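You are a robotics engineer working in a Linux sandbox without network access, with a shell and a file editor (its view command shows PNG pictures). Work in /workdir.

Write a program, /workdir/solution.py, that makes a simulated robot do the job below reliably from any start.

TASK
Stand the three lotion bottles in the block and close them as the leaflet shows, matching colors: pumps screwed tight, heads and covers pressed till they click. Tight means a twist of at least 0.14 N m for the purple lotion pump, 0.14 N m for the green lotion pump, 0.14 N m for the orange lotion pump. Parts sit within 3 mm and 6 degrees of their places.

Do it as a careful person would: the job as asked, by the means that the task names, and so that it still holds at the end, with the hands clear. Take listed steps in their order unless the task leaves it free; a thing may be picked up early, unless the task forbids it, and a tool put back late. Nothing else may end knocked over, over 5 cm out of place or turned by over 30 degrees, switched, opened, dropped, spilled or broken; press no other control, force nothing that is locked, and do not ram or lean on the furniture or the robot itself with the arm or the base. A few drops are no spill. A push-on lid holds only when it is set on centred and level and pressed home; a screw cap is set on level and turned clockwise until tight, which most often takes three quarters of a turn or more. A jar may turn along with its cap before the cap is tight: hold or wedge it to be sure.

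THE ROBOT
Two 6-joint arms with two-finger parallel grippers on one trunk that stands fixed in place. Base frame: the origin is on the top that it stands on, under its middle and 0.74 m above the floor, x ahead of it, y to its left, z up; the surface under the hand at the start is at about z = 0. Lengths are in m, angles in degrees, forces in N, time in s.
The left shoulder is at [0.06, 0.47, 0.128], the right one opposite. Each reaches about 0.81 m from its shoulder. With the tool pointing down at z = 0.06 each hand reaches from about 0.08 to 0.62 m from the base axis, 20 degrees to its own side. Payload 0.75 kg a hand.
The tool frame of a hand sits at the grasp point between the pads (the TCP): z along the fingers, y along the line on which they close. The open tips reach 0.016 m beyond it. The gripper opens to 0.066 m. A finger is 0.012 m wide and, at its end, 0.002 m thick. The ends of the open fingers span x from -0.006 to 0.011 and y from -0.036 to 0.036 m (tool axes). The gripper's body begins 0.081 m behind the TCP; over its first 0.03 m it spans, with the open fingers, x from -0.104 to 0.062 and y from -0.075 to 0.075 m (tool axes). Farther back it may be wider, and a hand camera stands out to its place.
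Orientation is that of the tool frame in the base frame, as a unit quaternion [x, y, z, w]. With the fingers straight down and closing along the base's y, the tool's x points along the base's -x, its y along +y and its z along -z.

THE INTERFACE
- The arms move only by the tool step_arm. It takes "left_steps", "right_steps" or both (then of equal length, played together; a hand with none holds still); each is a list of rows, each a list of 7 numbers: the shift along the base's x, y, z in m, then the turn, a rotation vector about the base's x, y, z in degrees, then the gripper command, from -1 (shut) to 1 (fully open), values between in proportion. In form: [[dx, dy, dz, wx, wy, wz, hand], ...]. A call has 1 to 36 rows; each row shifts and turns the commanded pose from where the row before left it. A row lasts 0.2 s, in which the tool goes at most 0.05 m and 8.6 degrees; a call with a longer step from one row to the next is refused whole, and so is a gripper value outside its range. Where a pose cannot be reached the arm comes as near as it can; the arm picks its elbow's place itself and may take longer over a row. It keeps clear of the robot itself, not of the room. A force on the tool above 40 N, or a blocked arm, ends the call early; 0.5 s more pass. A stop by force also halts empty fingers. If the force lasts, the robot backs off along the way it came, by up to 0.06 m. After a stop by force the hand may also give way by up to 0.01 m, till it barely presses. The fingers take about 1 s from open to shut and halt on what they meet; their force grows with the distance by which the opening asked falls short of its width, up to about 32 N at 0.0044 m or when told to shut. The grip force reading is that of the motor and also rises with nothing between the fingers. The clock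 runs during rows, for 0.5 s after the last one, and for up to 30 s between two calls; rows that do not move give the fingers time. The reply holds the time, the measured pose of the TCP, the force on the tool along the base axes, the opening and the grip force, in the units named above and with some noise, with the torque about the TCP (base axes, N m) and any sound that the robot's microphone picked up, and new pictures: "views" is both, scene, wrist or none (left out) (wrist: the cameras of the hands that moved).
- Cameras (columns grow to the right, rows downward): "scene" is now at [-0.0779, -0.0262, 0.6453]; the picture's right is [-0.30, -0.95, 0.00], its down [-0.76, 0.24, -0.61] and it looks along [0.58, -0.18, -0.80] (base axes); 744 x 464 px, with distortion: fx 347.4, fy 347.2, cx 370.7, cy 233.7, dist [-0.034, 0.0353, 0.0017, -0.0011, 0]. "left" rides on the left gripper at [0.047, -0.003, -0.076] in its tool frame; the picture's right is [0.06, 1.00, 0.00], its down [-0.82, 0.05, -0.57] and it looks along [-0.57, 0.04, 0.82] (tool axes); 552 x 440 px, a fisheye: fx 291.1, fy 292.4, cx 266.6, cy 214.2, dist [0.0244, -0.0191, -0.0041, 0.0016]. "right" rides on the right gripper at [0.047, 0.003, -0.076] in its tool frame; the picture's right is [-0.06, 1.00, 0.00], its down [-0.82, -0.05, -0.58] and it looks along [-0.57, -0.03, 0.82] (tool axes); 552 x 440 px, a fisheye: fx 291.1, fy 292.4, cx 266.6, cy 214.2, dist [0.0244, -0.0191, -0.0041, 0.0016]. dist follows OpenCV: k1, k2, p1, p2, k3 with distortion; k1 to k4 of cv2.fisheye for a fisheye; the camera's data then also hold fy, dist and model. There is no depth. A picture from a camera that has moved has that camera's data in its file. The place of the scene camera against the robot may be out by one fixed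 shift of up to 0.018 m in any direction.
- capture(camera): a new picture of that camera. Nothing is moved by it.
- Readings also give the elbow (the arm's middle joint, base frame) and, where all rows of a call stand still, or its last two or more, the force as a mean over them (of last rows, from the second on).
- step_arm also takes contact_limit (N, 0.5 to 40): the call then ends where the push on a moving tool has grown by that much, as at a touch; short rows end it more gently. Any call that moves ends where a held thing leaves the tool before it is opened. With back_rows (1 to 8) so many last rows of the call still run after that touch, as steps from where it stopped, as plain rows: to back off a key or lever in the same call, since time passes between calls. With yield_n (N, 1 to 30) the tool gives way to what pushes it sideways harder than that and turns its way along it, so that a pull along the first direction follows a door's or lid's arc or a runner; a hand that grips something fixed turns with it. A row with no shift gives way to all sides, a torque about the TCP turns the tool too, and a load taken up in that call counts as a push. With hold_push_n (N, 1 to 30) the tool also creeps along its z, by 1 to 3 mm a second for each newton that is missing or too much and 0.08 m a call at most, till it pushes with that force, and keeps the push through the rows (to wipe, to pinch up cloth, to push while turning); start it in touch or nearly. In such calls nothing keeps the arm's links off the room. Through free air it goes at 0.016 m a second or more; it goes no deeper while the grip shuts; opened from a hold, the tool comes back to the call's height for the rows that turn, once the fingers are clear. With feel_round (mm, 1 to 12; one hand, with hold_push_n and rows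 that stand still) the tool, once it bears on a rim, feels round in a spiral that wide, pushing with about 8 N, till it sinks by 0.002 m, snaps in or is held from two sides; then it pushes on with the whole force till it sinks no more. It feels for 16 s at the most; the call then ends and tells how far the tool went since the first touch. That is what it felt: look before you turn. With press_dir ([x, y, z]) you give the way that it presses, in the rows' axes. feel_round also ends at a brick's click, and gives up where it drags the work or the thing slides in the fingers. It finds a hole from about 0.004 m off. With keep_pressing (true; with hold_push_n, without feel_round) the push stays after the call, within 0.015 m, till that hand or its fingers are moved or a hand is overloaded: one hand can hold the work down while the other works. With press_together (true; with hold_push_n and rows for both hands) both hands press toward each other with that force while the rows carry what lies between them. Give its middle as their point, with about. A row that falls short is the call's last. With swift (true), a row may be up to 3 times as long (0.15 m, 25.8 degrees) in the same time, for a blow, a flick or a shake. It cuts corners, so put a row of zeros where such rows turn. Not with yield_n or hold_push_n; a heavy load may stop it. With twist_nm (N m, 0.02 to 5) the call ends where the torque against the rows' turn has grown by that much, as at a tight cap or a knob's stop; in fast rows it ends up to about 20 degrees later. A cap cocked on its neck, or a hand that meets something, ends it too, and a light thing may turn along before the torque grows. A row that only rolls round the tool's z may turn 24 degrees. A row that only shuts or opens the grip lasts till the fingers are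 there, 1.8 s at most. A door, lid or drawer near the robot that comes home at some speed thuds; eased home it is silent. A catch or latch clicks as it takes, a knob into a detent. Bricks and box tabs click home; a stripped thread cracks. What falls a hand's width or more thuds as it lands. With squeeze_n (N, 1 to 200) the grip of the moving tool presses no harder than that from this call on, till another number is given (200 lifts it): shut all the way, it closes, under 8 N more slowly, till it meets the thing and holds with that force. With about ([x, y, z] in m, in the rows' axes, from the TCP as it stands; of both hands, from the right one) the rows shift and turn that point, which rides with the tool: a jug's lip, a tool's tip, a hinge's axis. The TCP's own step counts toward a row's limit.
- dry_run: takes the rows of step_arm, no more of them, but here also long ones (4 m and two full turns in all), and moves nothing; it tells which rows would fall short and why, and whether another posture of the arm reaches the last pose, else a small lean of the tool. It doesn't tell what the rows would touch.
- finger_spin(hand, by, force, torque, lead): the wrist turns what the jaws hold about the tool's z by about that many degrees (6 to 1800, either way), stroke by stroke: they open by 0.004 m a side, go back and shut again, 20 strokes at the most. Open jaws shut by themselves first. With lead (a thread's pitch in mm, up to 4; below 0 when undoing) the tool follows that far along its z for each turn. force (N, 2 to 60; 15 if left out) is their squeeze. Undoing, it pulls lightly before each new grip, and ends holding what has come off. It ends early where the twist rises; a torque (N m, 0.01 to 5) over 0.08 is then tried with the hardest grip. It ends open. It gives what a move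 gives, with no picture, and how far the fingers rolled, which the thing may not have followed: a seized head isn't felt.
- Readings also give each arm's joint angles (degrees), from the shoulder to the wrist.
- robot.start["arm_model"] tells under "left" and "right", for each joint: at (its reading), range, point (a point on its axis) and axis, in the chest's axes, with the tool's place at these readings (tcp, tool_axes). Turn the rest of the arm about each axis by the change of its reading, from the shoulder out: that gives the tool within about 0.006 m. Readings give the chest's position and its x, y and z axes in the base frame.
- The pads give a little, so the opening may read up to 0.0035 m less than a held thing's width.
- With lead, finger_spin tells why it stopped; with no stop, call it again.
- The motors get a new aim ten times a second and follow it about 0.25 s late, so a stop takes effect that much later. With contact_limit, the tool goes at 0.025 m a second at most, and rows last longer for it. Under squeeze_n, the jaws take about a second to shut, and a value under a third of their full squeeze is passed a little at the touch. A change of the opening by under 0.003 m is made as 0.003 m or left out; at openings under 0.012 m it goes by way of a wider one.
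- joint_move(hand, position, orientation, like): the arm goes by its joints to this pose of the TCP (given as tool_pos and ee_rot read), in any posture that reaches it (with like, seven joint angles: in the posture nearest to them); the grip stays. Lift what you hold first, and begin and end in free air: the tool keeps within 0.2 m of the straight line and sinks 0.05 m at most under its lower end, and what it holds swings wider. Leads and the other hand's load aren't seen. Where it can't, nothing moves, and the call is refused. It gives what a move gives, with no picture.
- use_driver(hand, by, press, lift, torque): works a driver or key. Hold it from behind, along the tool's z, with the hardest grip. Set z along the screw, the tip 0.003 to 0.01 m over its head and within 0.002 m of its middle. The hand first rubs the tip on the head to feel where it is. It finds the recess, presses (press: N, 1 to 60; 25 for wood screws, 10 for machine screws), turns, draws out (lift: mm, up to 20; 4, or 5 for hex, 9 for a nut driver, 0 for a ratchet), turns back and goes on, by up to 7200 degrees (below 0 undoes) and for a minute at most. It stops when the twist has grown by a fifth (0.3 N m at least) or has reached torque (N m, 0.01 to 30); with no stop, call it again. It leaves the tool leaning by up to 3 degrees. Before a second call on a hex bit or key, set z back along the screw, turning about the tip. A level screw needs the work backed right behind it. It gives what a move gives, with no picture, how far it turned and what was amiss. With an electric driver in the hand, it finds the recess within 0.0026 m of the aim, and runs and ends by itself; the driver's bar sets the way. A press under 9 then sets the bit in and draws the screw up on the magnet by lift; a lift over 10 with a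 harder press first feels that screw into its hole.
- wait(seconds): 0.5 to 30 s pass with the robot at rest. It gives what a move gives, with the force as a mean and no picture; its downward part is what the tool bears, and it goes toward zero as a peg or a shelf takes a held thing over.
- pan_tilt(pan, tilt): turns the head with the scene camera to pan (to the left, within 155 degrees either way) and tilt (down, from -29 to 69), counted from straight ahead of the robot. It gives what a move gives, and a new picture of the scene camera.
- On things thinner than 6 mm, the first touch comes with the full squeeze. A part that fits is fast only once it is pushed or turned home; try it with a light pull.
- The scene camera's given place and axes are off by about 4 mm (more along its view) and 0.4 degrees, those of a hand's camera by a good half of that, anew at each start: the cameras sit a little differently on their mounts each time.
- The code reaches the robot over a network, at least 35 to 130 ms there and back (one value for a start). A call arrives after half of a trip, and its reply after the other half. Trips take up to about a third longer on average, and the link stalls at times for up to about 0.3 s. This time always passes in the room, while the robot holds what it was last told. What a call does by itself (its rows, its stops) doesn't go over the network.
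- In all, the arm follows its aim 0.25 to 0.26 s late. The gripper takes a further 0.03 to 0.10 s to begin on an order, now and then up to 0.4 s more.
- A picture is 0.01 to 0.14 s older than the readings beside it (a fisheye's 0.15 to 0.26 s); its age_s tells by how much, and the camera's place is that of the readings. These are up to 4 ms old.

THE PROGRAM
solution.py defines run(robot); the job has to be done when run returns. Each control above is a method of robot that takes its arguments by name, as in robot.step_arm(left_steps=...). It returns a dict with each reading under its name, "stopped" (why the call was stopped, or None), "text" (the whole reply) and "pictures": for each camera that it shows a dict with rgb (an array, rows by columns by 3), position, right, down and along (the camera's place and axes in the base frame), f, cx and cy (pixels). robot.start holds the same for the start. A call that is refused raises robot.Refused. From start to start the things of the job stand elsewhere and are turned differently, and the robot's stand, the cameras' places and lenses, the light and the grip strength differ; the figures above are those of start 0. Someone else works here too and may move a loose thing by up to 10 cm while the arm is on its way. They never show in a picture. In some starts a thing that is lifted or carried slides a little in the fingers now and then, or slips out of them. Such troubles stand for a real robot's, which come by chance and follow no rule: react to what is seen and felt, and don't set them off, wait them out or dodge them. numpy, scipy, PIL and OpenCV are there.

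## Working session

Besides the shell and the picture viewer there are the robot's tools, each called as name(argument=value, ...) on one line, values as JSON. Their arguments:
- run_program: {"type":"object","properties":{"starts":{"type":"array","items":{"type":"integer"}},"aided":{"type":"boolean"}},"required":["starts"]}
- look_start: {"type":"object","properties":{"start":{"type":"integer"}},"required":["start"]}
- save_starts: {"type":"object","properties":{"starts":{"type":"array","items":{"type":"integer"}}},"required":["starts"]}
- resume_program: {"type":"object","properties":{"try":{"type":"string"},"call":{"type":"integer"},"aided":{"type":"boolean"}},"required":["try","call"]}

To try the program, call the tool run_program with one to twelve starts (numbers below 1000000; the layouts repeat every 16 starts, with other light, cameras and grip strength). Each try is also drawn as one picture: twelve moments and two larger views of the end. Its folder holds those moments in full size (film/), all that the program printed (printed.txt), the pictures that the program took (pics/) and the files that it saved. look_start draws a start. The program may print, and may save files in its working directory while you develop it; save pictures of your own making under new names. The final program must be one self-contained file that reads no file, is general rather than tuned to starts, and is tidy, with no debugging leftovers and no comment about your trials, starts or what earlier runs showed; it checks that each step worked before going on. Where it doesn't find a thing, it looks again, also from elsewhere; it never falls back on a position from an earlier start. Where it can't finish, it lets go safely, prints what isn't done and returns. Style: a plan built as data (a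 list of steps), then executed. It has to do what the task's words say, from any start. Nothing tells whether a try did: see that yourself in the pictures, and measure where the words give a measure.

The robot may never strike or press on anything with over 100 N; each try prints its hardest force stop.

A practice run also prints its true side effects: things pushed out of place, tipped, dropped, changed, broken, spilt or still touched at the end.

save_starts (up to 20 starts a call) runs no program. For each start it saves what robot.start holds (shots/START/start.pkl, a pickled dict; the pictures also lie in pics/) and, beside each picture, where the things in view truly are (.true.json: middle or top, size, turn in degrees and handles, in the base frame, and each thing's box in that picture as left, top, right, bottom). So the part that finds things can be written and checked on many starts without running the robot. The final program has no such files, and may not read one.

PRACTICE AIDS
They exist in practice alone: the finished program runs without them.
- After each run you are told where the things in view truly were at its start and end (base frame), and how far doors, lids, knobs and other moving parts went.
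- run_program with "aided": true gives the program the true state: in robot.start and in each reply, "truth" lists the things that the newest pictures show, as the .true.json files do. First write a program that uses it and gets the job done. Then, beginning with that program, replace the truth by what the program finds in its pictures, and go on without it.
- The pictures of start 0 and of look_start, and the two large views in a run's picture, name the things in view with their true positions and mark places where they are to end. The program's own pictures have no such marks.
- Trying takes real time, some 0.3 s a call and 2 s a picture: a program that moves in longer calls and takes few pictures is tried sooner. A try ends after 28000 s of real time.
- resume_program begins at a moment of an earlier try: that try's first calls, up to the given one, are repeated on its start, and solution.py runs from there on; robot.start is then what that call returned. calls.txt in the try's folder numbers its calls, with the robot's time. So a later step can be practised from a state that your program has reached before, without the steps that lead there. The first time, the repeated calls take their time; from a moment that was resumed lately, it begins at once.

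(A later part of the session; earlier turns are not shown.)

```bash
cd /workdir && cat src/a_math.py src/b_camera.py
```

```text
"""Stands three lotion bottles in their block and closes them with pump, head and cover."""
import contextlib
import functools
import itertools
from dataclasses import dataclass

import cv2
import numpy as np
from scipy import ndimage
from scipy.spatial.transform import Rotation

# ---------------------------------------------------------------- poses (4 x 4 matrices; m, rad)

DEG = np.pi / 180
X, Y, Z = np.eye(3)


def rot(vector):
    return cv2.Rodrigues(np.asarray(vector, float))[0]


def rotvec(matrix):
    return Rotation.from_matrix(matrix).as_rotvec()


def pose(place=(0, 0, 0), turn=None):
    T = np.eye(4)
    T[:3, 3] = place
    if turn is not None:
        T[:3, :3] = turn
    return T


def inv(T):
    return pose(-T[:3, 3] @ T[:3, :3], T[:3, :3].T)


def carry(T, points):
    return np.asarray(points, float) @ T[:3, :3].T + T[:3, 3]


def carry_each(T, point):
    return T[..., :3, :3] @ point + T[..., :3, 3]


def shifted(T, by):
    return pose(T[:3, 3] + by, T[:3, :3])


def nudged(T, twist):
    """T turned about its own origin by twist[:3] and shifted by twist[3:], in outer axes."""
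    return pose(T[:3, 3] + twist[3:], rot(twist[:3]) @ T[:3, :3])


def twist_between(A, B):
    return np.r_[rotvec(B[:3, :3] @ A[:3, :3].T), B[:3, 3] - A[:3, 3]]


def norm(v):
    return np.sqrt(np.einsum("...i,...i", v, v))


def unit(v):
    return v / (norm(v)[..., None] + 1e-12)


def turn_onto(a, b):
    """The shortest rotation that takes direction a to direction b."""
    axis = np.cross(a, b)
    if norm(axis) < 1e-9:
        axis = np.cross(a, X if abs(a[0]) < 0.9 else Y) * 1e-9
    return rot(unit(axis * 1e6) * np.arctan2(norm(axis), a @ b))


def downward(yaw, lean=0.0):
    """Tool axes with the fingers down, leaning by `lean` toward the heading `yaw`."""
    return rot(Z * yaw) @ rot(Y * (np.pi - lean))


# ---------------------------------------------------------------- arm kinematics

HANDS = ("left", "right")
SIDE = {"left": -1.0, "right": 1.0}
SHOULDER = {h: np.array([0.06, -0.47 * s, 0.1279]) for h, s in SIDE.items()}
UPPER_ARM, FOREARM, HAND_LENGTH = np.hypot(0.3, 0.06), 0.3, 0.1997
CRANK = np.arctan2(0.06, 0.3)


def chain(hand, q):
    """Shoulder, elbow and wrist, the six joint axes and the tool pose at joint angles q."""
    s = SIDE[hand]
    waist = rot(Z * s * q[0])
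    forearm = waist @ rot(Y * (q[1] + q[2]))
    rolled = forearm @ rot(Z * s * q[3])
    tool = rolled @ rot(Y * q[4]) @ rot(Z * s * q[5])
    elbow = SHOULDER[hand] + UPPER_ARM * waist @ [np.sin(q[1] + CRANK), 0, np.cos(q[1] + CRANK)]
    wrist = elbow + FOREARM * forearm[:, 2]
    points = np.array([SHOULDER[hand], SHOULDER[hand], elbow, wrist, wrist, wrist])
    axes = np.array([s * Z, waist[:, 1], waist[:, 1], s * forearm[:, 2], rolled[:, 1], s * tool[:, 2]])
    return points, axes, pose(wrist + HAND_LENGTH * tool[:, 2], tool)


def forward(hand, q):
    return chain(hand, q)[2]


def jacobian(hand, q):
    """Rows: the tool's turn, then its shift, for each joint (columns)."""
    points, axes, T = chain(hand, q)
    return np.c_[axes, np.cross(axes, T[:3, 3] - points)].T


def inverse(hand, T, flipped=False):
    """Joint angles for one tool pose or a stack of them; NaN where out of reach."""
    s = SIDE[hand]
    R = T[..., :3, :3]
    w = T[..., :3, 3] - HAND_LENGTH * R[..., 2] - SHOULDER[hand]
    d = np.where(norm(w) < UPPER_ARM + FOREARM - 1e-4, np.maximum(norm(w), 0.01), np.nan)
    heading = np.arctan2(w[..., 1], w[..., 0])
    slope = np.arctan2(norm(w[..., :2]), w[..., 2])
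    upper = slope - np.arccos((UPPER_ARM ** 2 + d * d - FOREARM ** 2) / (2 * UPPER_ARM * d)) - CRANK
    fore = slope + np.arccos((FOREARM ** 2 + d * d - UPPER_ARM ** 2) / (2 * FOREARM * d))
    ch, sh, cf, sf = np.cos(heading), np.sin(heading), np.cos(fore), np.sin(fore)
    back = np.stack([ch * cf, sh * cf, -sf, -sh, ch, 0 * ch, ch * sf, sh * sf, cf], -1)
    M = back.reshape(R.shape) @ R
    k = -1.0 if flipped else 1.0
    return np.stack([s * heading, upper, fore - upper,
                     s * np.arctan2(k * M[..., 1, 2], k * M[..., 0, 2]),
                     k * np.arccos(np.clip(M[..., 2, 2], -1, 1)),
                     s * np.arctan2(k * M[..., 2, 1], -k * M[..., 2, 0])], -1)


def inverse_near(hand, T, like):
    both = [inverse(hand, T, flipped) for flipped in (False, True)]
    return min(both, key=lambda q: np.abs(q - like).sum())


# ---------------------------------------------------------------- solids

@dataclass
class Solid:
    """A box, or a cylinder along its z, given by its pose and half sizes."""
    T: np.ndarray
    half: np.ndarray
    round: bool = False
    colour: str = None

    def placed(self, T, colour=None):
        return Solid(T @ self.T, self.half, self.round, colour)

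    def distance(self, points):
        p = np.abs((points - self.T[:3, 3]) @ self.T[:3, :3])
        if self.round:
            d = [norm(p[..., :2]) - self.half[0], p[..., 2] - self.half[2]]
        else:
            d = [p[..., i] - self.half[i] for i in range(3)]
        return np.sqrt(sum(np.maximum(x, 0) ** 2 for x in d)) + np.minimum(functools.reduce(np.maximum, d), 0)

    def hides(self, eye, points):
        """Which sight lines from the eye to the points pass through the solid."""
        a = (eye - self.T[:3, 3]) @ self.T[:3, :3]
        d = (points - eye) @ self.T[:3, :3] + 1e-12
        half = self.half - 0.0004
        near, far = (-half * np.sign(d) - a) / d, (half * np.sign(d) - a) / d
        if self.round:
            square = (d[:, :2] ** 2).sum(1)
            middle = -d[:, :2] @ a[:2] / square
            reach = middle ** 2 - (a[:2] @ a[:2] - half[0] ** 2) / square
            reach = np.sign(reach) * np.sqrt(np.abs(reach))
            near[:, :2], far[:, :2] = (middle - reach)[:, None], (middle + reach)[:, None]
        near, far = near.max(1), far.min(1)
        return (near < far) & (far > 0) & (near < 1)


def box(middle, half):
    return Solid(pose(middle), np.array(half, float))


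def cylinder(radius, low, high):
    return Solid(pose((0, 0, (low + high) / 2)), np.array([radius, radius, (high - low) / 2]), True)


def in_the_way(solids, eye, middle, radius):
    """The solids that may hide something within the radius of a point."""
    line = np.linspace(middle, eye, int(norm(eye - middle) / 0.01) + 2)
    return [s for s in solids if s.distance(line).min() < radius + 0.005]


# ---------------------------------------------------------------- pictures

COLOURS = ("purple", "green", "orange")
HUES = {"purple": (274, 26, (0.10, 0.22, 0.30, 0.38)), "green": (120, 38, (0.09, 0.16, 0.22, 0.30)),
        "orange": (27, 8, (0.12, 0.25, 0.48, 0.60))}
FINGER_SECTIONS = ((0.016, -0.002, 0.008, 0.0, 0.003), (0.0, -0.006, 0.011, 0.001, 0.010),
                   (-0.025, -0.016, 0.018, 0.003, 0.021), (-0.040, -0.022, 0.022, 0.004, 0.026),
                   (-0.048, -0.026, 0.029, 0.005, 0.028), (-0.058, -0.027, 0.026, 0.005, 0.029),
                   (-0.075, -0.026, 0.022, 0.005, 0.040))


def sample(image, uv):
    """Bilinear lookup at an array of pixel positions."""
    flat = uv.reshape(-1, 2).astype(np.float32)
    padded = np.vstack([flat, np.zeros((256 - len(flat) % 256, 2), np.float32)]).reshape(-1, 256, 2)
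    values = cv2.remap(image, padded, None, cv2.INTER_LINEAR, borderMode=cv2.BORDER_REPLICATE)
    return values.reshape((-1,) + image.shape[2:])[:len(flat)].reshape(uv.shape[:-1] + image.shape[2:])


def ramp(value, low, high):
    return np.clip((value - low) / (high - low), 0, 1)


class View:
    """A picture with its lens and the camera's pose T."""

    def __init__(self, camera, picture, q=None):
        self.camera, self.q = camera, q
        self.fisheye, self.dist = picture["model"] == "fisheye", picture["dist"]
        self.focal = np.array([picture["f"], picture["fy"]])
        self.centre = np.array([picture["cx"], picture["cy"]])
        u, _, vt = np.linalg.svd(np.array([picture["right"], picture["down"], picture["along"]], float).T)
        self.T = self.read = pose(picture["position"], u @ vt)
        self.image = cv2.GaussianBlur(picture["rgb"].astype(np.float32), (0, 0), 0.7)
        self.usable = np.zeros(self.image.shape[:2], bool)
        self.usable[4:-4, 4:-4] = True
        if self.fisheye:
            rows, columns = np.indices(self.usable.shape)
            self.usable &= np.hypot(columns - self.centre[0], rows - self.centre[1]) < 1.04 * self.focal[0]
        self.framed, self.screens = self.usable.copy(), []

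    @property
    def eye(self):
        return self.T[:3, 3]

    def lens(self, p):
        """Pixels of points given in the camera's axes."""
        d = self.dist
        if self.fisheye:
            r = np.hypot(p[..., 0], p[..., 1]) + 1e-12
            angle = np.arctan2(r, p[..., 2])
            a2 = np.minimum(angle * angle, 2.0)
            xy = p[..., :2] * (angle * (1 + a2 * (d[0] + a2 * (d[1] + a2 * (d[2] + a2 * d[3])))) / r)[..., None]
        else:
            xy = np.clip(p[..., :2] / np.maximum(p[..., 2:], 1e-6), -3, 3)
            r2 = (xy * xy).sum(-1, keepdims=True)
            skew = np.array([d[3], d[2]])
            xy = xy * (1 + r2 * (d[0] + r2 * (d[1] + r2 * d[4])) + 2 * (xy @ skew)[..., None]) + r2 * skew
        return xy * self.focal + self.centre

    def project(self, points):
        return self.lens((points - self.eye) @ self.T[:3, :3])

    def pixels_per_metre(self, point):
        return self.focal[0] / norm(point - self.eye)

    def at(self, image, uv):
        rows, columns = image.shape[:2]
        return image[np.clip(uv[..., 1] + 0.5, 0, rows - 1).astype(int),
                     np.clip(uv[..., 0] + 0.5, 0, columns - 1).astype(int)]

    def sees(self, points, solids=()):
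        seen = self.at(self.usable, self.project(points))
        for solid in (*self.screens, *solids):
            seen[seen] = ~solid.hides(self.eye, points[seen])
        return seen

    def gradient(self, points, normals):
        """How far each point's image moves along its image normal per metre of shift."""
        moved = self.project(points[:, None] + 1e-5 * np.eye(3)) - self.project(points)[:, None]
        return (moved * normals[:, None]).sum(2) / 1e-5

    def mask_fingers(self, tool, width):
        mask = np.zeros(self.usable.shape, np.uint8)
        for side in (-1, 1):
            rings = np.array([[[x, side * (width / 2 + y), z] for x in np.linspace(x0, x1, 5) for y in (y0, y1)]
                              for z, x0, x1, y0, y1 in FINGER_SECTIONS])
            uv = self.project(carry(tool, rings)).astype(np.int32)
            for pair in zip(uv, uv[1:]):
                cv2.fillConvexPoly(mask, cv2.convexHull(np.vstack(pair)), 1)
        gap = cv2.distanceTransform(1 - mask, cv2.DIST_L2, 3)
        black = (self.image.max(2) < 60) & (np.ptp(self.image, 2) < 14) & (gap < 22)
        dark = cv2.dilate(black.astype(np.uint8), np.ones((5, 5)))
        self.usable = self.framed & (gap > 5) & (dark == 0)

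    def find_colours(self, white):
        """Per pixel and colour: how surely it belongs to a thing of that colour, 0 to 255."""
        self.white = white.astype(np.float32)
        hue, saturation, value = cv2.split(cv2.cvtColor(self.image / self.white, cv2.COLOR_RGB2HSV))
        saturation = saturation * value / (value + 3)
        self.tint = {}
        for colour, (middle, span, levels) in HUES.items():
            fit = ramp(np.abs(hue - middle), span + 12, span) * np.interp(saturation, levels, (0, 0.3, 0.3, 1))
            self.tint[colour] = (255 * fit).astype(np.uint8)

    def tint_at(self, colour, uv):
        return sample(self.tint[colour], uv) / 255.0


def edge_offsets(view, uv, normals, reach, weigh):
    """The strongest edge on each search line: its offset in pixels and its strength."""
    steps = np.arange(-reach - 1, reach + 1.01, 0.5)
    line = uv[:, None] + steps[:, None] * normals[:, None]
    along = 1.2 * normals[:, None, ::-1] * [1, -1]
    profile = (sample(view.image, line - along) + sample(view.image, line) + sample(view.image, line + along)) / 3
    change, steps, line = profile[:, 2:] - profile[:, :-2], steps[1:-1], line[:, 1:-1]
    size = norm(change) / np.sqrt(3)
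    score = np.zeros_like(size)
    score[:, 1:-1] = (size[:, 1:-1] >= size[:, :-2]) & (size[:, 1:-1] > size[:, 2:])
    score *= weigh(line, change, size) * np.exp(-0.5 * (steps / (0.8 * reach)) ** 2)
    rows, best = np.arange(len(uv)), np.clip(score.argmax(1), 1, len(steps) - 2)
    a, b, c = (size[rows, best + k] for k in (-1, 0, 1))
    offsets = steps[best] + 0.5 * np.clip(0.5 * (a - c) / (a - 2 * b + c - 1e-9), -0.5, 0.5)
    return offsets, score[rows, best] * np.exp(0.5 * (steps[best] / (0.8 * reach)) ** 2)
```

```bash
cd /workdir && cat dev/notes.py dev/tail.py dev/dbg.sh dev/allfake.sh; ls dev; ls runs | tail -70 | tr '\n' ' '; ls runs/032_start128 runs/040_start148 runs/044* runs/048*
```

```text
def install_notes(out, count, keep=None):
    import builtins
    def f(v, k=1e3): return "[" + " ".join("%.1f" % x for x in np.asarray(v) * k) + "]"
    def tw(A, B): t = twist_between(A, B); return f(t[3:]) + f(t[:3], 1 / DEG)
    def say(*a): builtins.print(count(), *a, file=out)
    def note(self, what, part, *a):
        if what == "step" and a[0] == "locate": return
        if keep: keep(self, what, part, *a)
        t = "t%.0f" % self.link.state["time"]
        if what == "step": say(t, "=====", a[0], part)
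        elif what in ("refit", "confirm"): say(what, part, "q%.2f" % a[1], tw(part.T, a[0]))
        elif what == "found": say(what, part, "q%.2f m%.1f" % (a[1], a[2]), f(part.middle), "tilt %.0f" % (np.arccos(min(part.T[2, 2], 1)) / DEG))
        elif what == "hold": R = pose(turn=self.hold.arm.pose[:3, :3].T); say(what, part, "q%.2f" % a[1], "tool axes", tw(R @ a[2], R @ a[0]), "w%.1f" % (self.hold.arm.width * 1e3))
        else:
            r = a[3]; h = [h for h in HANDS if norm(self.arms[h].pose[:3, 3] - a[0][:3, 3]) < .03][0]
            say(t, what, part, "%.0f" % a[1], tw(a[2], a[0]), "F", r[h + "_force"], "T", r[h + "_torque"], "heard", r.get("heard"), "|", str(r["stopped"])[:150])
    Job.note = note
    _play = getattr(Arm, "_play", None) or Arm.play; Arm._play = _play
    def play(self, *a, **k):
        r = _play(self, *a, **k)
        if "hold_push_n" in k: self.last_push = r
        return r
    Arm.play = play
    def wrapm(cls, name, after):
        old = getattr(cls, "_" + name, None) or getattr(cls, name); setattr(cls, "_" + name, old)
        def g(self, *a, **k):
            n = count()
            try: r = old(self, *a, **k)
            except Trouble as e:
                say("   trouble in", name, ":", e); raise
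            except Exception as e:
                import traceback; say("   ERROR trouble in", name, ":", traceback.format_exc()); raise
            after(self, r, count() - n, *a, **k); return r
        setattr(cls, name, g)
    L = lambda T: "%.0f" % (np.sign(-T[2, 0]) * np.arccos(min(1, -T[2, 2])) / DEG)
    wrapm(Arm, "settle", lambda s, r, n, T, *a, **k: say("   settle", n, tw(T, s.pose)))
    wrapm(Arm, "move", lambda s, r, n, T, *a, **k: say("   move", tw(T, s.pose), r[s.hand + "_force"]))
    wrapm(Job, "travel", lambda s, r, n, arm, T, *a, **k: say("   travel", arm.hand, f(T[:3, 3]), tw(T, arm.pose)))
    wrapm(Job, "look", lambda s, v, n, arm: say("   look", int(v.aligned), " ".join("%s %d/%d" % (k[:2], m.sum(), len(m)) for k, m in v.met.items() if len(m)), "stray", tw(arm.pose, v.to_arm @ arm.pose)))
    wrapm(Planner, "route", lambda s, r, n, *a, **k: say("route", s.part, r[1].hand, "lean", L(r[1].tool), "w%.0f o%.0f c%.2f" % (r[1].width * 1e3, r[1].opening * 1e3, r[1].cost), "slide" * (len(r[0].way_out) > 1), "-> seat" if r[2].seat else "-> " + f(r[2].T[:3, 3]) + " up%.0f" % r[2].T[2, 2]))
    wrapm(Job, "carry_to", lambda s, r, n, site: say("release lean", L(r[0].tool), "c%.2f" % r[0].cost, "q", f(s.hold.arm.q, 1 / DEG)))
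    wrapm(Job, "execute", lambda *a, **k: None); wrapm(Job, "survey", lambda *a, **k: say("##### surveyed"))
    wrapm(Planner, "stroke", lambda s, r, n, *a: say("strokeplan", r[0], "lean", L(r[1][0]), "count", len(r[1])))


# ---- dev only
import pickle as _pickle, traceback as _tb, time as _time, sys as _sys, zlib as _zlib
_OUT = None
class _Rec:
    def __init__(s, robot):
        s.r = robot; s.Refused = robot.Refused; s.start = robot.start; s.log = [("start", {}, s.strip(robot.start))]
    def strip(s, r):
        r = dict(r); r["pictures"] = {c: {k: v for k, v in p.items() if k != "rgb"} for c, p in (r.get("pictures") or {}).items()}; return r
    def __getattr__(s, name):
        def f(**kw):
            try: r = getattr(s.r, name)(**kw)
            except s.r.Refused as e:
                s.log.append((name, kw, {"refused": str(e)})); raise
            s.log.append((name, kw, s.strip(r)))
            if len(s.log) % 100 == 0: s.save()
            return r
        return f
    def save(s): _pickle.dump(s.log, open("log.pkl", "wb"))
_run = run
def run(robot):
    global _OUT
    rec = _Rec(robot); _OUT = open("dbg.txt", "w", buffering=1)
    cases, raw = [], {}
    count = {c: len([1 for p in [robot.start] if c in p["pictures"]]) for c in ("left", "right", "scene")}
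    _init, _fit = View.__init__, fit
    def init(s, c, p, q=None):
        _init(s, c, p, q); s.key = (c, sum(c in r.get("pictures", {}) for _, _, r in rec.log) - 1); s.picture = {k: v for k, v in p.items() if k != "rgb"}
    View.__init__ = init
    S = lambda l: [(s.T, s.half, s.round, s.colour) for s in l]
    def V(v):
        raw[v.key] = dict(camera=v.camera, picture=v.picture, q=v.q, usable=_zlib.compress(np.packbits(v.usable).tobytes()), white=v.white, screens=S(v.screens)); return v.key, v.T
    def fit2(part, T, vs, solids, prior, *a):
        r = _fit(part, T, vs, solids, prior, *a); f = _sys._getframe(1).f_code.co_name
        if f in ("refit", "confirm") or f == "<genexpr>" and _sys._getframe(2).f_code.co_name == "best_fit" and len(cases) < 1500:
            cases.append(dict(call=len(rec.log) - 1, what=f, colour=part.colour, kind=part.kind, T=T, views=[V(v) for v in vs], solids=S(solids), prior=prior, result=r))
        return r
    globals()["fit"] = fit2
    states = []
    def keep(job, what, part, *a):
        if what == "step": states.append((len(rec.log) - 1, a[0], str(part), job.calibration.x.copy(), job.calibration.P.astype(np.float32), [(p.colour, p.kind, p.T, p.done) for p in job.parts.values()]))
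    install_notes(_OUT, lambda: len(rec.log) - 1, keep)
    try: _run(rec)
    except Exception: _tb.print_exc(); _tb.print_exc(file=_OUT)
    finally: rec.save(); _pickle.dump((cases, raw, states), open("cases.pkl", "wb")); print("cpu %.0f calls %d" % (_time.process_time(), len(rec.log)))
#!/bin/bash
# dbg.sh RUN FROM TO : log lines between two calls, without survey noise
awk -v a=$2 -v b=$3 '$1>=a && $1<=b' /workdir/runs/$1*/dbg.txt | cut -c1-${4:-190}
export OMP_NUM_THREADS=1 OPENBLAS_NUM_THREADS=1
(timeout 550 python3 fake.py $1 > ../tmp/o1 2>&1 & timeout 550 python3 fake.py $2 > ../tmp/o2 2>&1; wait); cat ../tmp/o1 ../tmp/o2 | sed -z 's/All three bottles are closed.\n/ok/g'
all19.sh
all25.sh
allfake.sh
base0.py
base1.py
calls.py
caselib.py
cases.py
closelib.py
cmd_.py
cut.py
dbg.sh
ed.py
fake.py
fixed.py
geo.py
inhand.py
joints.py
kin0.py
lib.py
lint.py
maps.py
misaim.py
mksnap.py
mont.py
notes.py
onwood.py
pics.py
probe.py
probe2.py
slid.py
srv.py
t1.py
t10.py
t11.py
t12.py
t13.py
t14.py
t15.py
t16.py
t17.py
t18.py
t19.py
t2.py
t20.py
t21.py
t22.py
t23.py
t24.py
t25.py
t26.py
t27.py
t28.py
t29.py
t3.py
t30.py
t31.py
t32.py
t33.py
t34.py
t35.py
t36.py
t37.py
t38.py
t4.py
t40.py
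t41.py
t42.py
t43.py
t44.py
t45.py
t46.py
t47.py
t48.py
t49.py
t5.py
t50.py
t51.py
t52.py
t53.py
t54.py
t55.py
t56.py
t57.py
t58.py
t59.py
t6.py
t60.py
t61.py
t62.py
t63.py
t7.py
t70.py
t71.py
t72.py
t73.py
t74.py
t75.py
t76.py
t8.py
t80.py
t81.py
t82.py
t83.py
t84.py
t85.py
t86.py
t87.py
t88.py
t9.py
t90.py
tail.py
truth.py
vis0.py
zoom.py
028_start110 028_start111 028_start96 028_start97 028_start98 028_start99 029_start101 029_start102 029_start111 029_start98 030_start101 031_start112 031_start114 031_start117 031_start125 032_start128 032_start129 032_start130 032_start131 032_start132 032_start133 032_start134 032_start135 032_start136 032_start137 032_start138 032_start139 033_start132 033_start136 033_start141 034_start142 034_start143 034_start144 034_start145 034_start146 034_start147 034_start149 034_start152 034_start155 034_start156 034_start157 034_start158 035_start155 036_start155 037_start155 038_start144 038_start155 038_start157 039_start148 039_start150 039_start151 039_start153 039_start154 039_start159 039_start162 039_start163 039_start168 039_start171 039_start172 039_start173 040_start148 040_start153 041_start148 042_start153 043_start148 044_start148 045_start153 046_start153 047_start153 048_start148 runs/032_start128:
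calls.txt
cases.pkl
dbg.txt
film.png
log.pkl
printed.txt
solution.py

runs/040_start148:
calls.txt
cases.pkl
dbg.txt
film
film.png
log.pkl
pics
printed.txt
solution.py

runs/044_start148:
calls.txt
film
film.png
pics
printed.txt
solution.py

runs/048_start148:
calls.txt
film
film.png
pics
printed.txt
solution.py
```

```bash
cd /workdir && cat src/c_fixtures.py
```

```text
# ---------------------------------------------------------------- block, board, rack and leaflet

TABLE = box((0.3, 0, -0.1), (1, 1, 0.1003))
BOARD_TOP, BOARD_HALF = 0.010, (0.1592, 0.3292)
POCKET_FLOOR, POCKET_TOP, POCKET_INNER, POCKET_OUTER = 0.0207, 0.0445, 0.02175, 0.0296
POCKETS = {colour: np.array([0.0082, y, POCKET_FLOOR]) for colour, y in zip(COLOURS, (0.085, 0.0, -0.085))}
PATCH_X, PATCH_HALF = -0.0358, (0.009, 0.026)
RACK_TOP = 0.0766
LEAFLET = pose(turn=rot(Y * 26.8 * DEG)) @ pose((0, 0, 0.1485))


def outline_edges(T, half, step, polarity, far_side_only=False):
    """Samples of a rectangle's edges: point, tangent, outward, polarity (+1: brighter outside), flag."""
    rows = []
    for axis, sign in itertools.product((0, 1), (-1, 1)):
        out, tangent = sign * T[:3, axis], T[:3, 1 - axis]
        n = max(2, round(2 * half[1 - axis] / step))
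        for s in (np.arange(n) + 0.5) / n * 2 - 1:
            point = T[:3, 3] + out * half[axis] + tangent * s * (half[1 - axis] - 0.002)
            rows.append([*point, *tangent, *out, polarity, far_side_only])
    return np.array(rows, float)


def block_model():
    edges = [outline_edges(pose((0, 0, POCKET_FLOOR)), (0.0496, 0.1318), 0.008, 0)]
    solids = [box((0, 0, 0.015), (0.0496, 0.1318, 0.0057))]
    wall, rise = (POCKET_OUTER - POCKET_INNER) / 2, (POCKET_TOP - POCKET_FLOOR) / 2
    for floor in POCKETS.values():
        edges += [outline_edges(pose(floor + 2 * rise * Z), [POCKET_OUTER] * 2, 0.005, 1, True),
                  outline_edges(pose(floor), [POCKET_OUTER] * 2, 0.005, 1),
                  outline_edges(pose(floor), [POCKET_INNER] * 2, 0.005, -1),
                  outline_edges(pose((PATCH_X, *floor[1:])), PATCH_HALF, 0.005, 0)]
        for way in (X, -X, Y, -Y):
            half = np.where(way != 0, wall, [POCKET_OUTER, POCKET_OUTER, rise])
            solids.append(box(floor + way * (POCKET_INNER + wall) + rise * Z, half))
    return np.vstack(edges), solids


FIXTURES = {
    "block": block_model(),
    "board": (outline_edges(pose((0, 0, BOARD_TOP)), BOARD_HALF, 0.012, -1),
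              [box((0, 0, 0.0004), (*BOARD_HALF, BOARD_TOP))]),
    "rack": (np.vstack([outline_edges(pose((0, 0, RACK_TOP)), (0.115, 0.022), 0.008, 0),
                        outline_edges(pose((0, 0, BOARD_TOP + 0.002)), (0.115, 0.030), 0.012, 0)]),
             [box((0, 0, RACK_TOP - 0.005), (0.115, 0.022, 0.005)), box((0, 0, 0.011), (0.115, 0.030, 0.0015)),
              box((0.1135, 0, 0.043), (0.002, 0.022, 0.033)), box((-0.1135, 0, 0.043), (0.002, 0.022, 0.033))]),
    "leaflet": (outline_edges(LEAFLET @ pose(turn=rot(Y * 90 * DEG)), (0.1485, 0.21), 0.02, -1),
                [Solid(LEAFLET @ pose((0.02, 0, 0)), np.array([0.022, 0.21, 0.15]))]),
}


def flat_pose(place):
    return pose((place[0], place[1], 0), rot(Z * place[2]))


def place_edges(edges, T):
    turned = (edges[:, :9].reshape(-1, 3, 3) @ T[:3, :3].T).reshape(-1, 9)
    return np.c_[turned[:, :3] + T[:3, 3], turned[:, 3:], edges[:, 9:]]


def image_normals(view, edges):
    uv = view.project(edges[:, :3])
    normals = unit(view.project(edges[:, :3] + 5e-4 * edges[:, 3:6]) - uv)[:, ::-1] * [-1, 1]
    outward = view.project(edges[:, :3] + 5e-4 * edges[:, 6:9]) - uv
    return uv, normals * np.where((outward * normals).sum(1) < 0, -1, 1)[:, None]


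def edge_maps(view, size, bins=16):
    """Per direction of rising brightness: how near each pixel is to such an edge."""
    grey = np.sqrt(view.image.mean(2))
    gx, gy = cv2.Sobel(grey, -1, 1, 0) / 8, cv2.Sobel(grey, -1, 0, 1) / 8
    strength, angle = np.minimum(np.hypot(gx, gy) / 0.35, 1) * view.usable, np.arctan2(gy, gx)
    maps = []
    for k in range(bins):
        near = (strength * np.maximum(np.cos(angle - 2 * np.pi * k / bins), 0) ** 12).astype(np.float32)
        near = cv2.GaussianBlur(cv2.dilate(near, np.ones((size, size))), (0, 0), size / 2)
        maps.append((near - 0.6 * cv2.blur(near, (41, 41))) * view.usable)
    return np.array(maps)


def edge_support(maps, uv, normals, polarity):
    bins = len(maps)
    k = np.round(np.arctan2(normals[..., 1], normals[..., 0]) * bins / (2 * np.pi)).astype(int)
    rows = np.clip(uv[..., 1] + 0.5, 0, maps.shape[1] - 1).astype(int)
    columns = np.clip(uv[..., 0] + 0.5, 0, maps.shape[2] - 1).astype(int)
    rising, falling = maps[k % bins, rows, columns], maps[(k + bins // 2) % bins, rows, columns]
    return np.where(polarity > 0, rising, np.where(polarity < 0, falling, np.maximum(rising, falling)))


def search_fixture(view, name, taken=()):
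    """The likeliest places (x, y, yaw) of a fixture in an overview picture, best first."""
    maps, edges, cache = edge_maps(view, 3), FIXTURES[name][0][::2], {}
    cell = 0.005
    margin = int(norm(edges[:, :2]).max() / cell) + 2
    xs, ys = np.arange(0.1, 0.66, cell), np.arange(-0.4, 0.4, cell)
    grid = np.stack(np.meshgrid(xs[0] + cell * np.arange(-margin, len(xs) + margin),
                                ys[0] + cell * np.arange(-margin, len(ys) + margin), indexing="ij"), -1)

    def level(z):
        return np.dstack([grid, np.full(grid.shape[:2], z)])

    def support(edge):
        """How well the picture shows such an edge at each cell of the grid."""
        key = tuple(edge[2:10].round(3))
        if key not in cache:
            rows = np.tile(edge[:9], (grid.size // 2, 1))
            rows[:, :3] = level(edge[2]).reshape(-1, 3)
            found = edge_support(maps, *image_normals(view, rows), edge[9])
            found[found > 0] *= view.sees(rows[found > 0, :3], taken)
            cache[key] = found.reshape(grid.shape[:2]).astype(np.float32)
        return cache[key]

    def window(image, offset):
        i, j = np.round(offset[:2] / cell).astype(int) + margin
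        return image[i:i + len(xs), j:j + len(ys)]

    patches = {c: view.tint_at(c, view.project(level(POCKET_FLOOR))) for c in COLOURS if name == "block"}
    yaws = np.arange(*{"block": (-180, 180, 3), "leaflet": (-21, 22, 2)}.get(name, (-90, 90, 2))) * DEG
    scores = np.zeros((len(yaws), len(xs), len(ys)), np.float32)
    for score, yaw in zip(scores, yaws):
        T, rounded = flat_pose((0, 0, yaw)), flat_pose((0, 0, round(yaw * 12 / np.pi) * np.pi / 12))
        for edge, alike in zip(place_edges(edges, T), place_edges(edges, rounded)):
            score += window(support(alike), edge) / len(edges)
        for colour, along in itertools.product(patches, (-0.018, 0, 0.018)):
            score += window(patches[colour], carry(T, [PATCH_X, POCKETS[colour][1] + along, 0])) / 25
    places = []
    for _ in range(5):
        k, i, j = np.unravel_index(scores.argmax(), scores.shape)
        places.append(np.array([xs[i], ys[j], yaws[k]]))
        scores[max(k - 2, 0):k + 3, max(i - 2, 0):i + 3, max(j - 2, 0):j + 3] = -1
    return places


class Calibration:
    """A Kalman filter over the arms' errors and the fixtures' places, fed by edges in pictures.

    Per arm: six joint offsets, a twist of its base and a twist of its camera's mount."""

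    ARM = np.r_[np.array([1.5, 1, 1, 4, 3, 4]) * DEG, [0.5 * DEG] * 3, 0.008, 0.008, 0.004,
                [0.25 * DEG] * 3, [0.0025] * 3]
    STRAY = {True: np.repeat([0.08 * DEG, 0.0004], 3), False: np.repeat([1.0 * DEG, 0.014], 3)}
    START = {"left": 0, "right": 18, **{name: 36 + 3 * i for i, name in enumerate(FIXTURES)}}

    def __init__(self):
        self.x = np.zeros(36 + 3 * len(FIXTURES))
        self.P = np.diag(np.r_[self.ARM, self.ARM, np.ones(3 * len(FIXTURES))] ** 2)
        self.found = []
        self.white = {}

    def errors(self, hand, x=None):
        return (self.x if x is None else x)[self.START[hand]:][:18].reshape(3, 6)

    def base(self, hand, x=None):
        return nudged(pose(SHOULDER[hand]), self.errors(hand, x)[1]) @ pose(-SHOULDER[hand])

    def tool(self, hand, q, x=None):
        return self.base(hand, x) @ forward(hand, q + self.errors(hand, x)[0])

    def joints(self, hand, T):
        return inverse(hand, inv(self.base(hand)) @ T) - self.errors(hand)[0]

    def camera(self, view, x=None):
        if view.camera not in HANDS:
            return view.read
        mount = nudged(np.eye(4), self.errors(view.camera, x)[2])
        return self.tool(view.camera, view.q, x) @ mount @ inv(forward(view.camera, view.q)) @ view.read

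    def place(self, name, x=None):
        return flat_pose((self.x if x is None else x)[self.START[name]:])

    def put(self, name, place):
        i = slice(self.START[name], self.START[name] + 3)
        self.x[i], self.P[i], self.P[:, i] = place, 0, 0
        self.P[i, i] = np.diag([0.01, 0.01, 3 * DEG]) ** 2
        self.found = [n for n in self.found if n != name] + [name]

    def forget(self, hand):
        i = slice(self.START[hand], self.START[hand] + 18)
        self.x[i], self.P[i], self.P[:, i] = 0, 0, 0
        self.P[i, i] = np.diag(self.ARM ** 2)

    def loosen(self, name, shift, turn):
        i = slice(self.START[name], self.START[name] + 3)
        self.P[i, i] += np.diag([shift, shift, turn]) ** 2

    def drift(self, hand):
        """Allows for the play in an arm's joints, and for nudges to block and rack, between two pictures."""
        joints = self.START[hand] + np.arange(6)
        self.P[joints, joints] += (0.02 * DEG) ** 2
        for name in ("block", "rack"):
            self.loosen(name, 0.0003, 0.1 * DEG)

    def solids(self, names=None, x=None):
        return [s.placed(self.place(n, x)) for n in self.found if names is None or n in names
                for s in FIXTURES[n][1]]

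    def visible_edges(self, view, x, others):
        """Edge samples in view; the last column holds their fixture's index in the state."""
        names = [n for n in self.found if n != "leaflet"]
        edges = np.vstack([np.insert(place_edges(FIXTURES[n][0], self.place(n, x)), 11, self.START[n], 1)
                           for n in names])
        facing = ((edges[:, :3] - view.eye) * edges[:, 6:9]).sum(1) < 0
        edges = edges[view.sees(edges[:, :3]) & ~(facing & (edges[:, 10] > 0))]
        return edges[view.sees(edges[:, :3], self.solids(names, x) + list(others))]

    def camera_jacobian(self, view, x):
        """Twist of the camera per unit of each state and of the picture's own stray twist."""
        J = np.c_[np.zeros((6, len(self.x))), np.eye(6)]
        if view.camera in HANDS:
            T = self.camera(view, x)
            for i in self.START[view.camera] + np.arange(18):
                J[:, i] = twist_between(T, self.camera(view, x + 1e-5 * (np.arange(len(x)) == i))) / 1e-5
        return J

    def guesses(self, view, others):
        """Twists of a poorly known camera under which the fixtures' edges line up best."""
        edges = self.visible_edges(view, self.x, others)[::2]
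        steps = np.arange(-10.5, 10.6, 1.5) * DEG
        turns = np.array([w for w in itertools.product(steps, repeat=3) if norm(np.array(w)) < 11 * DEG])
        R = Rotation.from_rotvec(turns).as_matrix()
        pivot = carry(view.T, [0, 0.08, -0.07])
        eyes = pivot + R @ (view.eye - pivot)
        uv = view.lens((edges[:, :3] - eyes[:, None]) @ (R @ view.T[:3, :3]))
        normals = image_normals(view, edges)[1]
        scores = edge_support(edge_maps(view, 5), uv, normals, edges[:, 9]).sum(1)
        for _ in range(4):
            i = scores.argmax()
            scores[norm(turns - turns[i]) < 2.7 * DEG] = -np.inf
            yield np.r_[turns[i], eyes[i] - view.eye]

    def align(self, view, guess, reaches, others):
        """Iterated update from one picture: state, covariance, edges and whether each was met."""
        n = len(self.x)
        prior = np.r_[self.x, np.zeros(6)]
        weight = np.diag(np.r_[np.zeros(n), self.STRAY[view.camera in HANDS] ** -2])
        weight[:n, :n] = np.linalg.inv(self.P)
        x, H, met = np.r_[self.x, guess], weight, np.zeros(0, bool)
        for reach in reaches:
            view.T = nudged(self.camera(view, x), x[n:])
            edges = self.visible_edges(view, x, others)
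            if len(edges) < 12:
                return prior, self.P, edges, np.zeros(len(edges), bool)

            def weigh(line, change, size):
                wrong = change.sum(2) * edges[:, 9:10] < 0
                return np.minimum(size * np.where(wrong, 0.1, 1), 25) * view.at(view.usable, line)

            uv, normals = image_normals(view, edges)
            offsets, strength = edge_offsets(view, uv, normals, reach, weigh)
            g, index = view.gradient(edges[:, :3], normals), edges[:, 11].astype(int)
            J = -np.c_[np.cross(edges[:, :3] - view.eye, g), g] @ self.camera_jacobian(view, x)
            rows = np.arange(len(edges))
            J[rows, index], J[rows, index + 1] = g[:, 0], g[:, 1]
            J[rows, index + 2] = g[:, 1] * (edges[:, 0] - x[index]) - g[:, 0] * (edges[:, 1] - x[index + 1])
            step = np.zeros(n + 6)
            for _ in range(3):
                miss = offsets - J @ step
                w = (strength > 4) * np.minimum(strength / 15, 1) / (1 + (miss / (0.3 * reach)) ** 2) ** 2
                w = w / (0.6 * reach) ** 2
                H = J.T @ (J * w[:, None]) + weight
                step += np.linalg.solve(H, J.T @ (w * miss) - weight @ (x + step - prior))
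            x, met = x + step, (strength > 4) & (np.abs(offsets - J @ step) < 1)
        view.T = nudged(self.camera(view, x), x[n:])
        return x, np.linalg.inv(H)[:n, :n], edges, met

    def update(self, view, others=(), keep=True):
        """Sets the view's pose from the fixtures in it. Returns the share of edges met, per fixture."""
        view.T = self.camera(view)
        J = self.camera_jacobian(view, self.x)[:, :len(self.x)]
        doubt = np.sqrt(np.trace((J @ self.P @ J.T)[:3, :3]))
        if doubt > 1.2 * DEG and len(self.visible_edges(view, self.x, others)) > 24:
            tries = [self.align(view, g, (8, 6, 4, 3, 2, 2), others) for g in list(self.guesses(view, others))]
        else:
            wide = view.camera not in HANDS or doubt > 0.4 * DEG
            tries = [self.align(view, np.zeros(6), (8, 6, 4, 3, 2, 2) if wide else (4, 3, 2), others)]
        x, P, edges, met = max(tries, key=lambda t: t[3].sum())
        view.aligned = met.sum() >= (160 if doubt > 2.5 * DEG else 30) and met.mean() > 0.4
        view.T = nudged(self.camera(view, x), x[-6:]) if view.aligned else self.camera(view)
        if view.aligned and keep:
            self.x, self.P = x[:-6], (P + P.T) / 2
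        return {n: met[edges[:, 11] == self.START[n]] for n in self.found}

    def balance(self, view):
        """Finds the view's colours, taking the board as white."""
        pixels = view.image[::4, ::4][view.usable[::4, ::4]]
        if "board" in self.found:
            grid = np.array(list(itertools.product(np.linspace(-1, 1, 20), np.linspace(-1, 1, 40), [0])))
            points = carry(self.place("board"), grid * [*BOARD_HALF, 0] * 0.95 + BOARD_TOP * Z)
            pixels = sample(view.image, view.project(points[view.sees(points)]))
        pixels = pixels[(pixels.min(1) > 90) & (pixels.max(1) < 250) & (pixels.min(1) > 0.7 * pixels.max(1))]
        if len(pixels) > 60:
            self.white[view.camera] = np.median(pixels / pixels.mean(1, keepdims=True), 0)
        view.find_colours(self.white.get(view.camera, np.ones(3)))

    def confirm_fixture(self, view, name):
        """Whether the overview shows a known fixture about where it was."""
        if name not in self.found or name == "leaflet":
            return name in self.found
        if name != "board":
            self.loosen(name, 0.002, DEG)
        return self.update(view, keep=False)[name].mean() > 0.45

    def find_fixture(self, view, name):
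        """Searches the overview for a fixture; the candidate whose edges are met best wins."""
        taken = self.solids(["block"]) if name == "rack" else []
        x, P, T, best = self.x.copy(), self.P.copy(), view.T, None
        for place in search_fixture(view, name, taken):
            self.x, self.P = x.copy(), P.copy()
            self.put(name, place)
            if name == "leaflet":
                return True
            met = self.update(view)[name]
            if view.aligned and (best is None or met.sum() > 1.1 * best[0]):
                best = met.sum(), self.x, self.P, view.T
        _, self.x, self.P, view.T = best or (0, x, P, T)
        if best is None:
            self.found.remove(name)
        return best is not None
```

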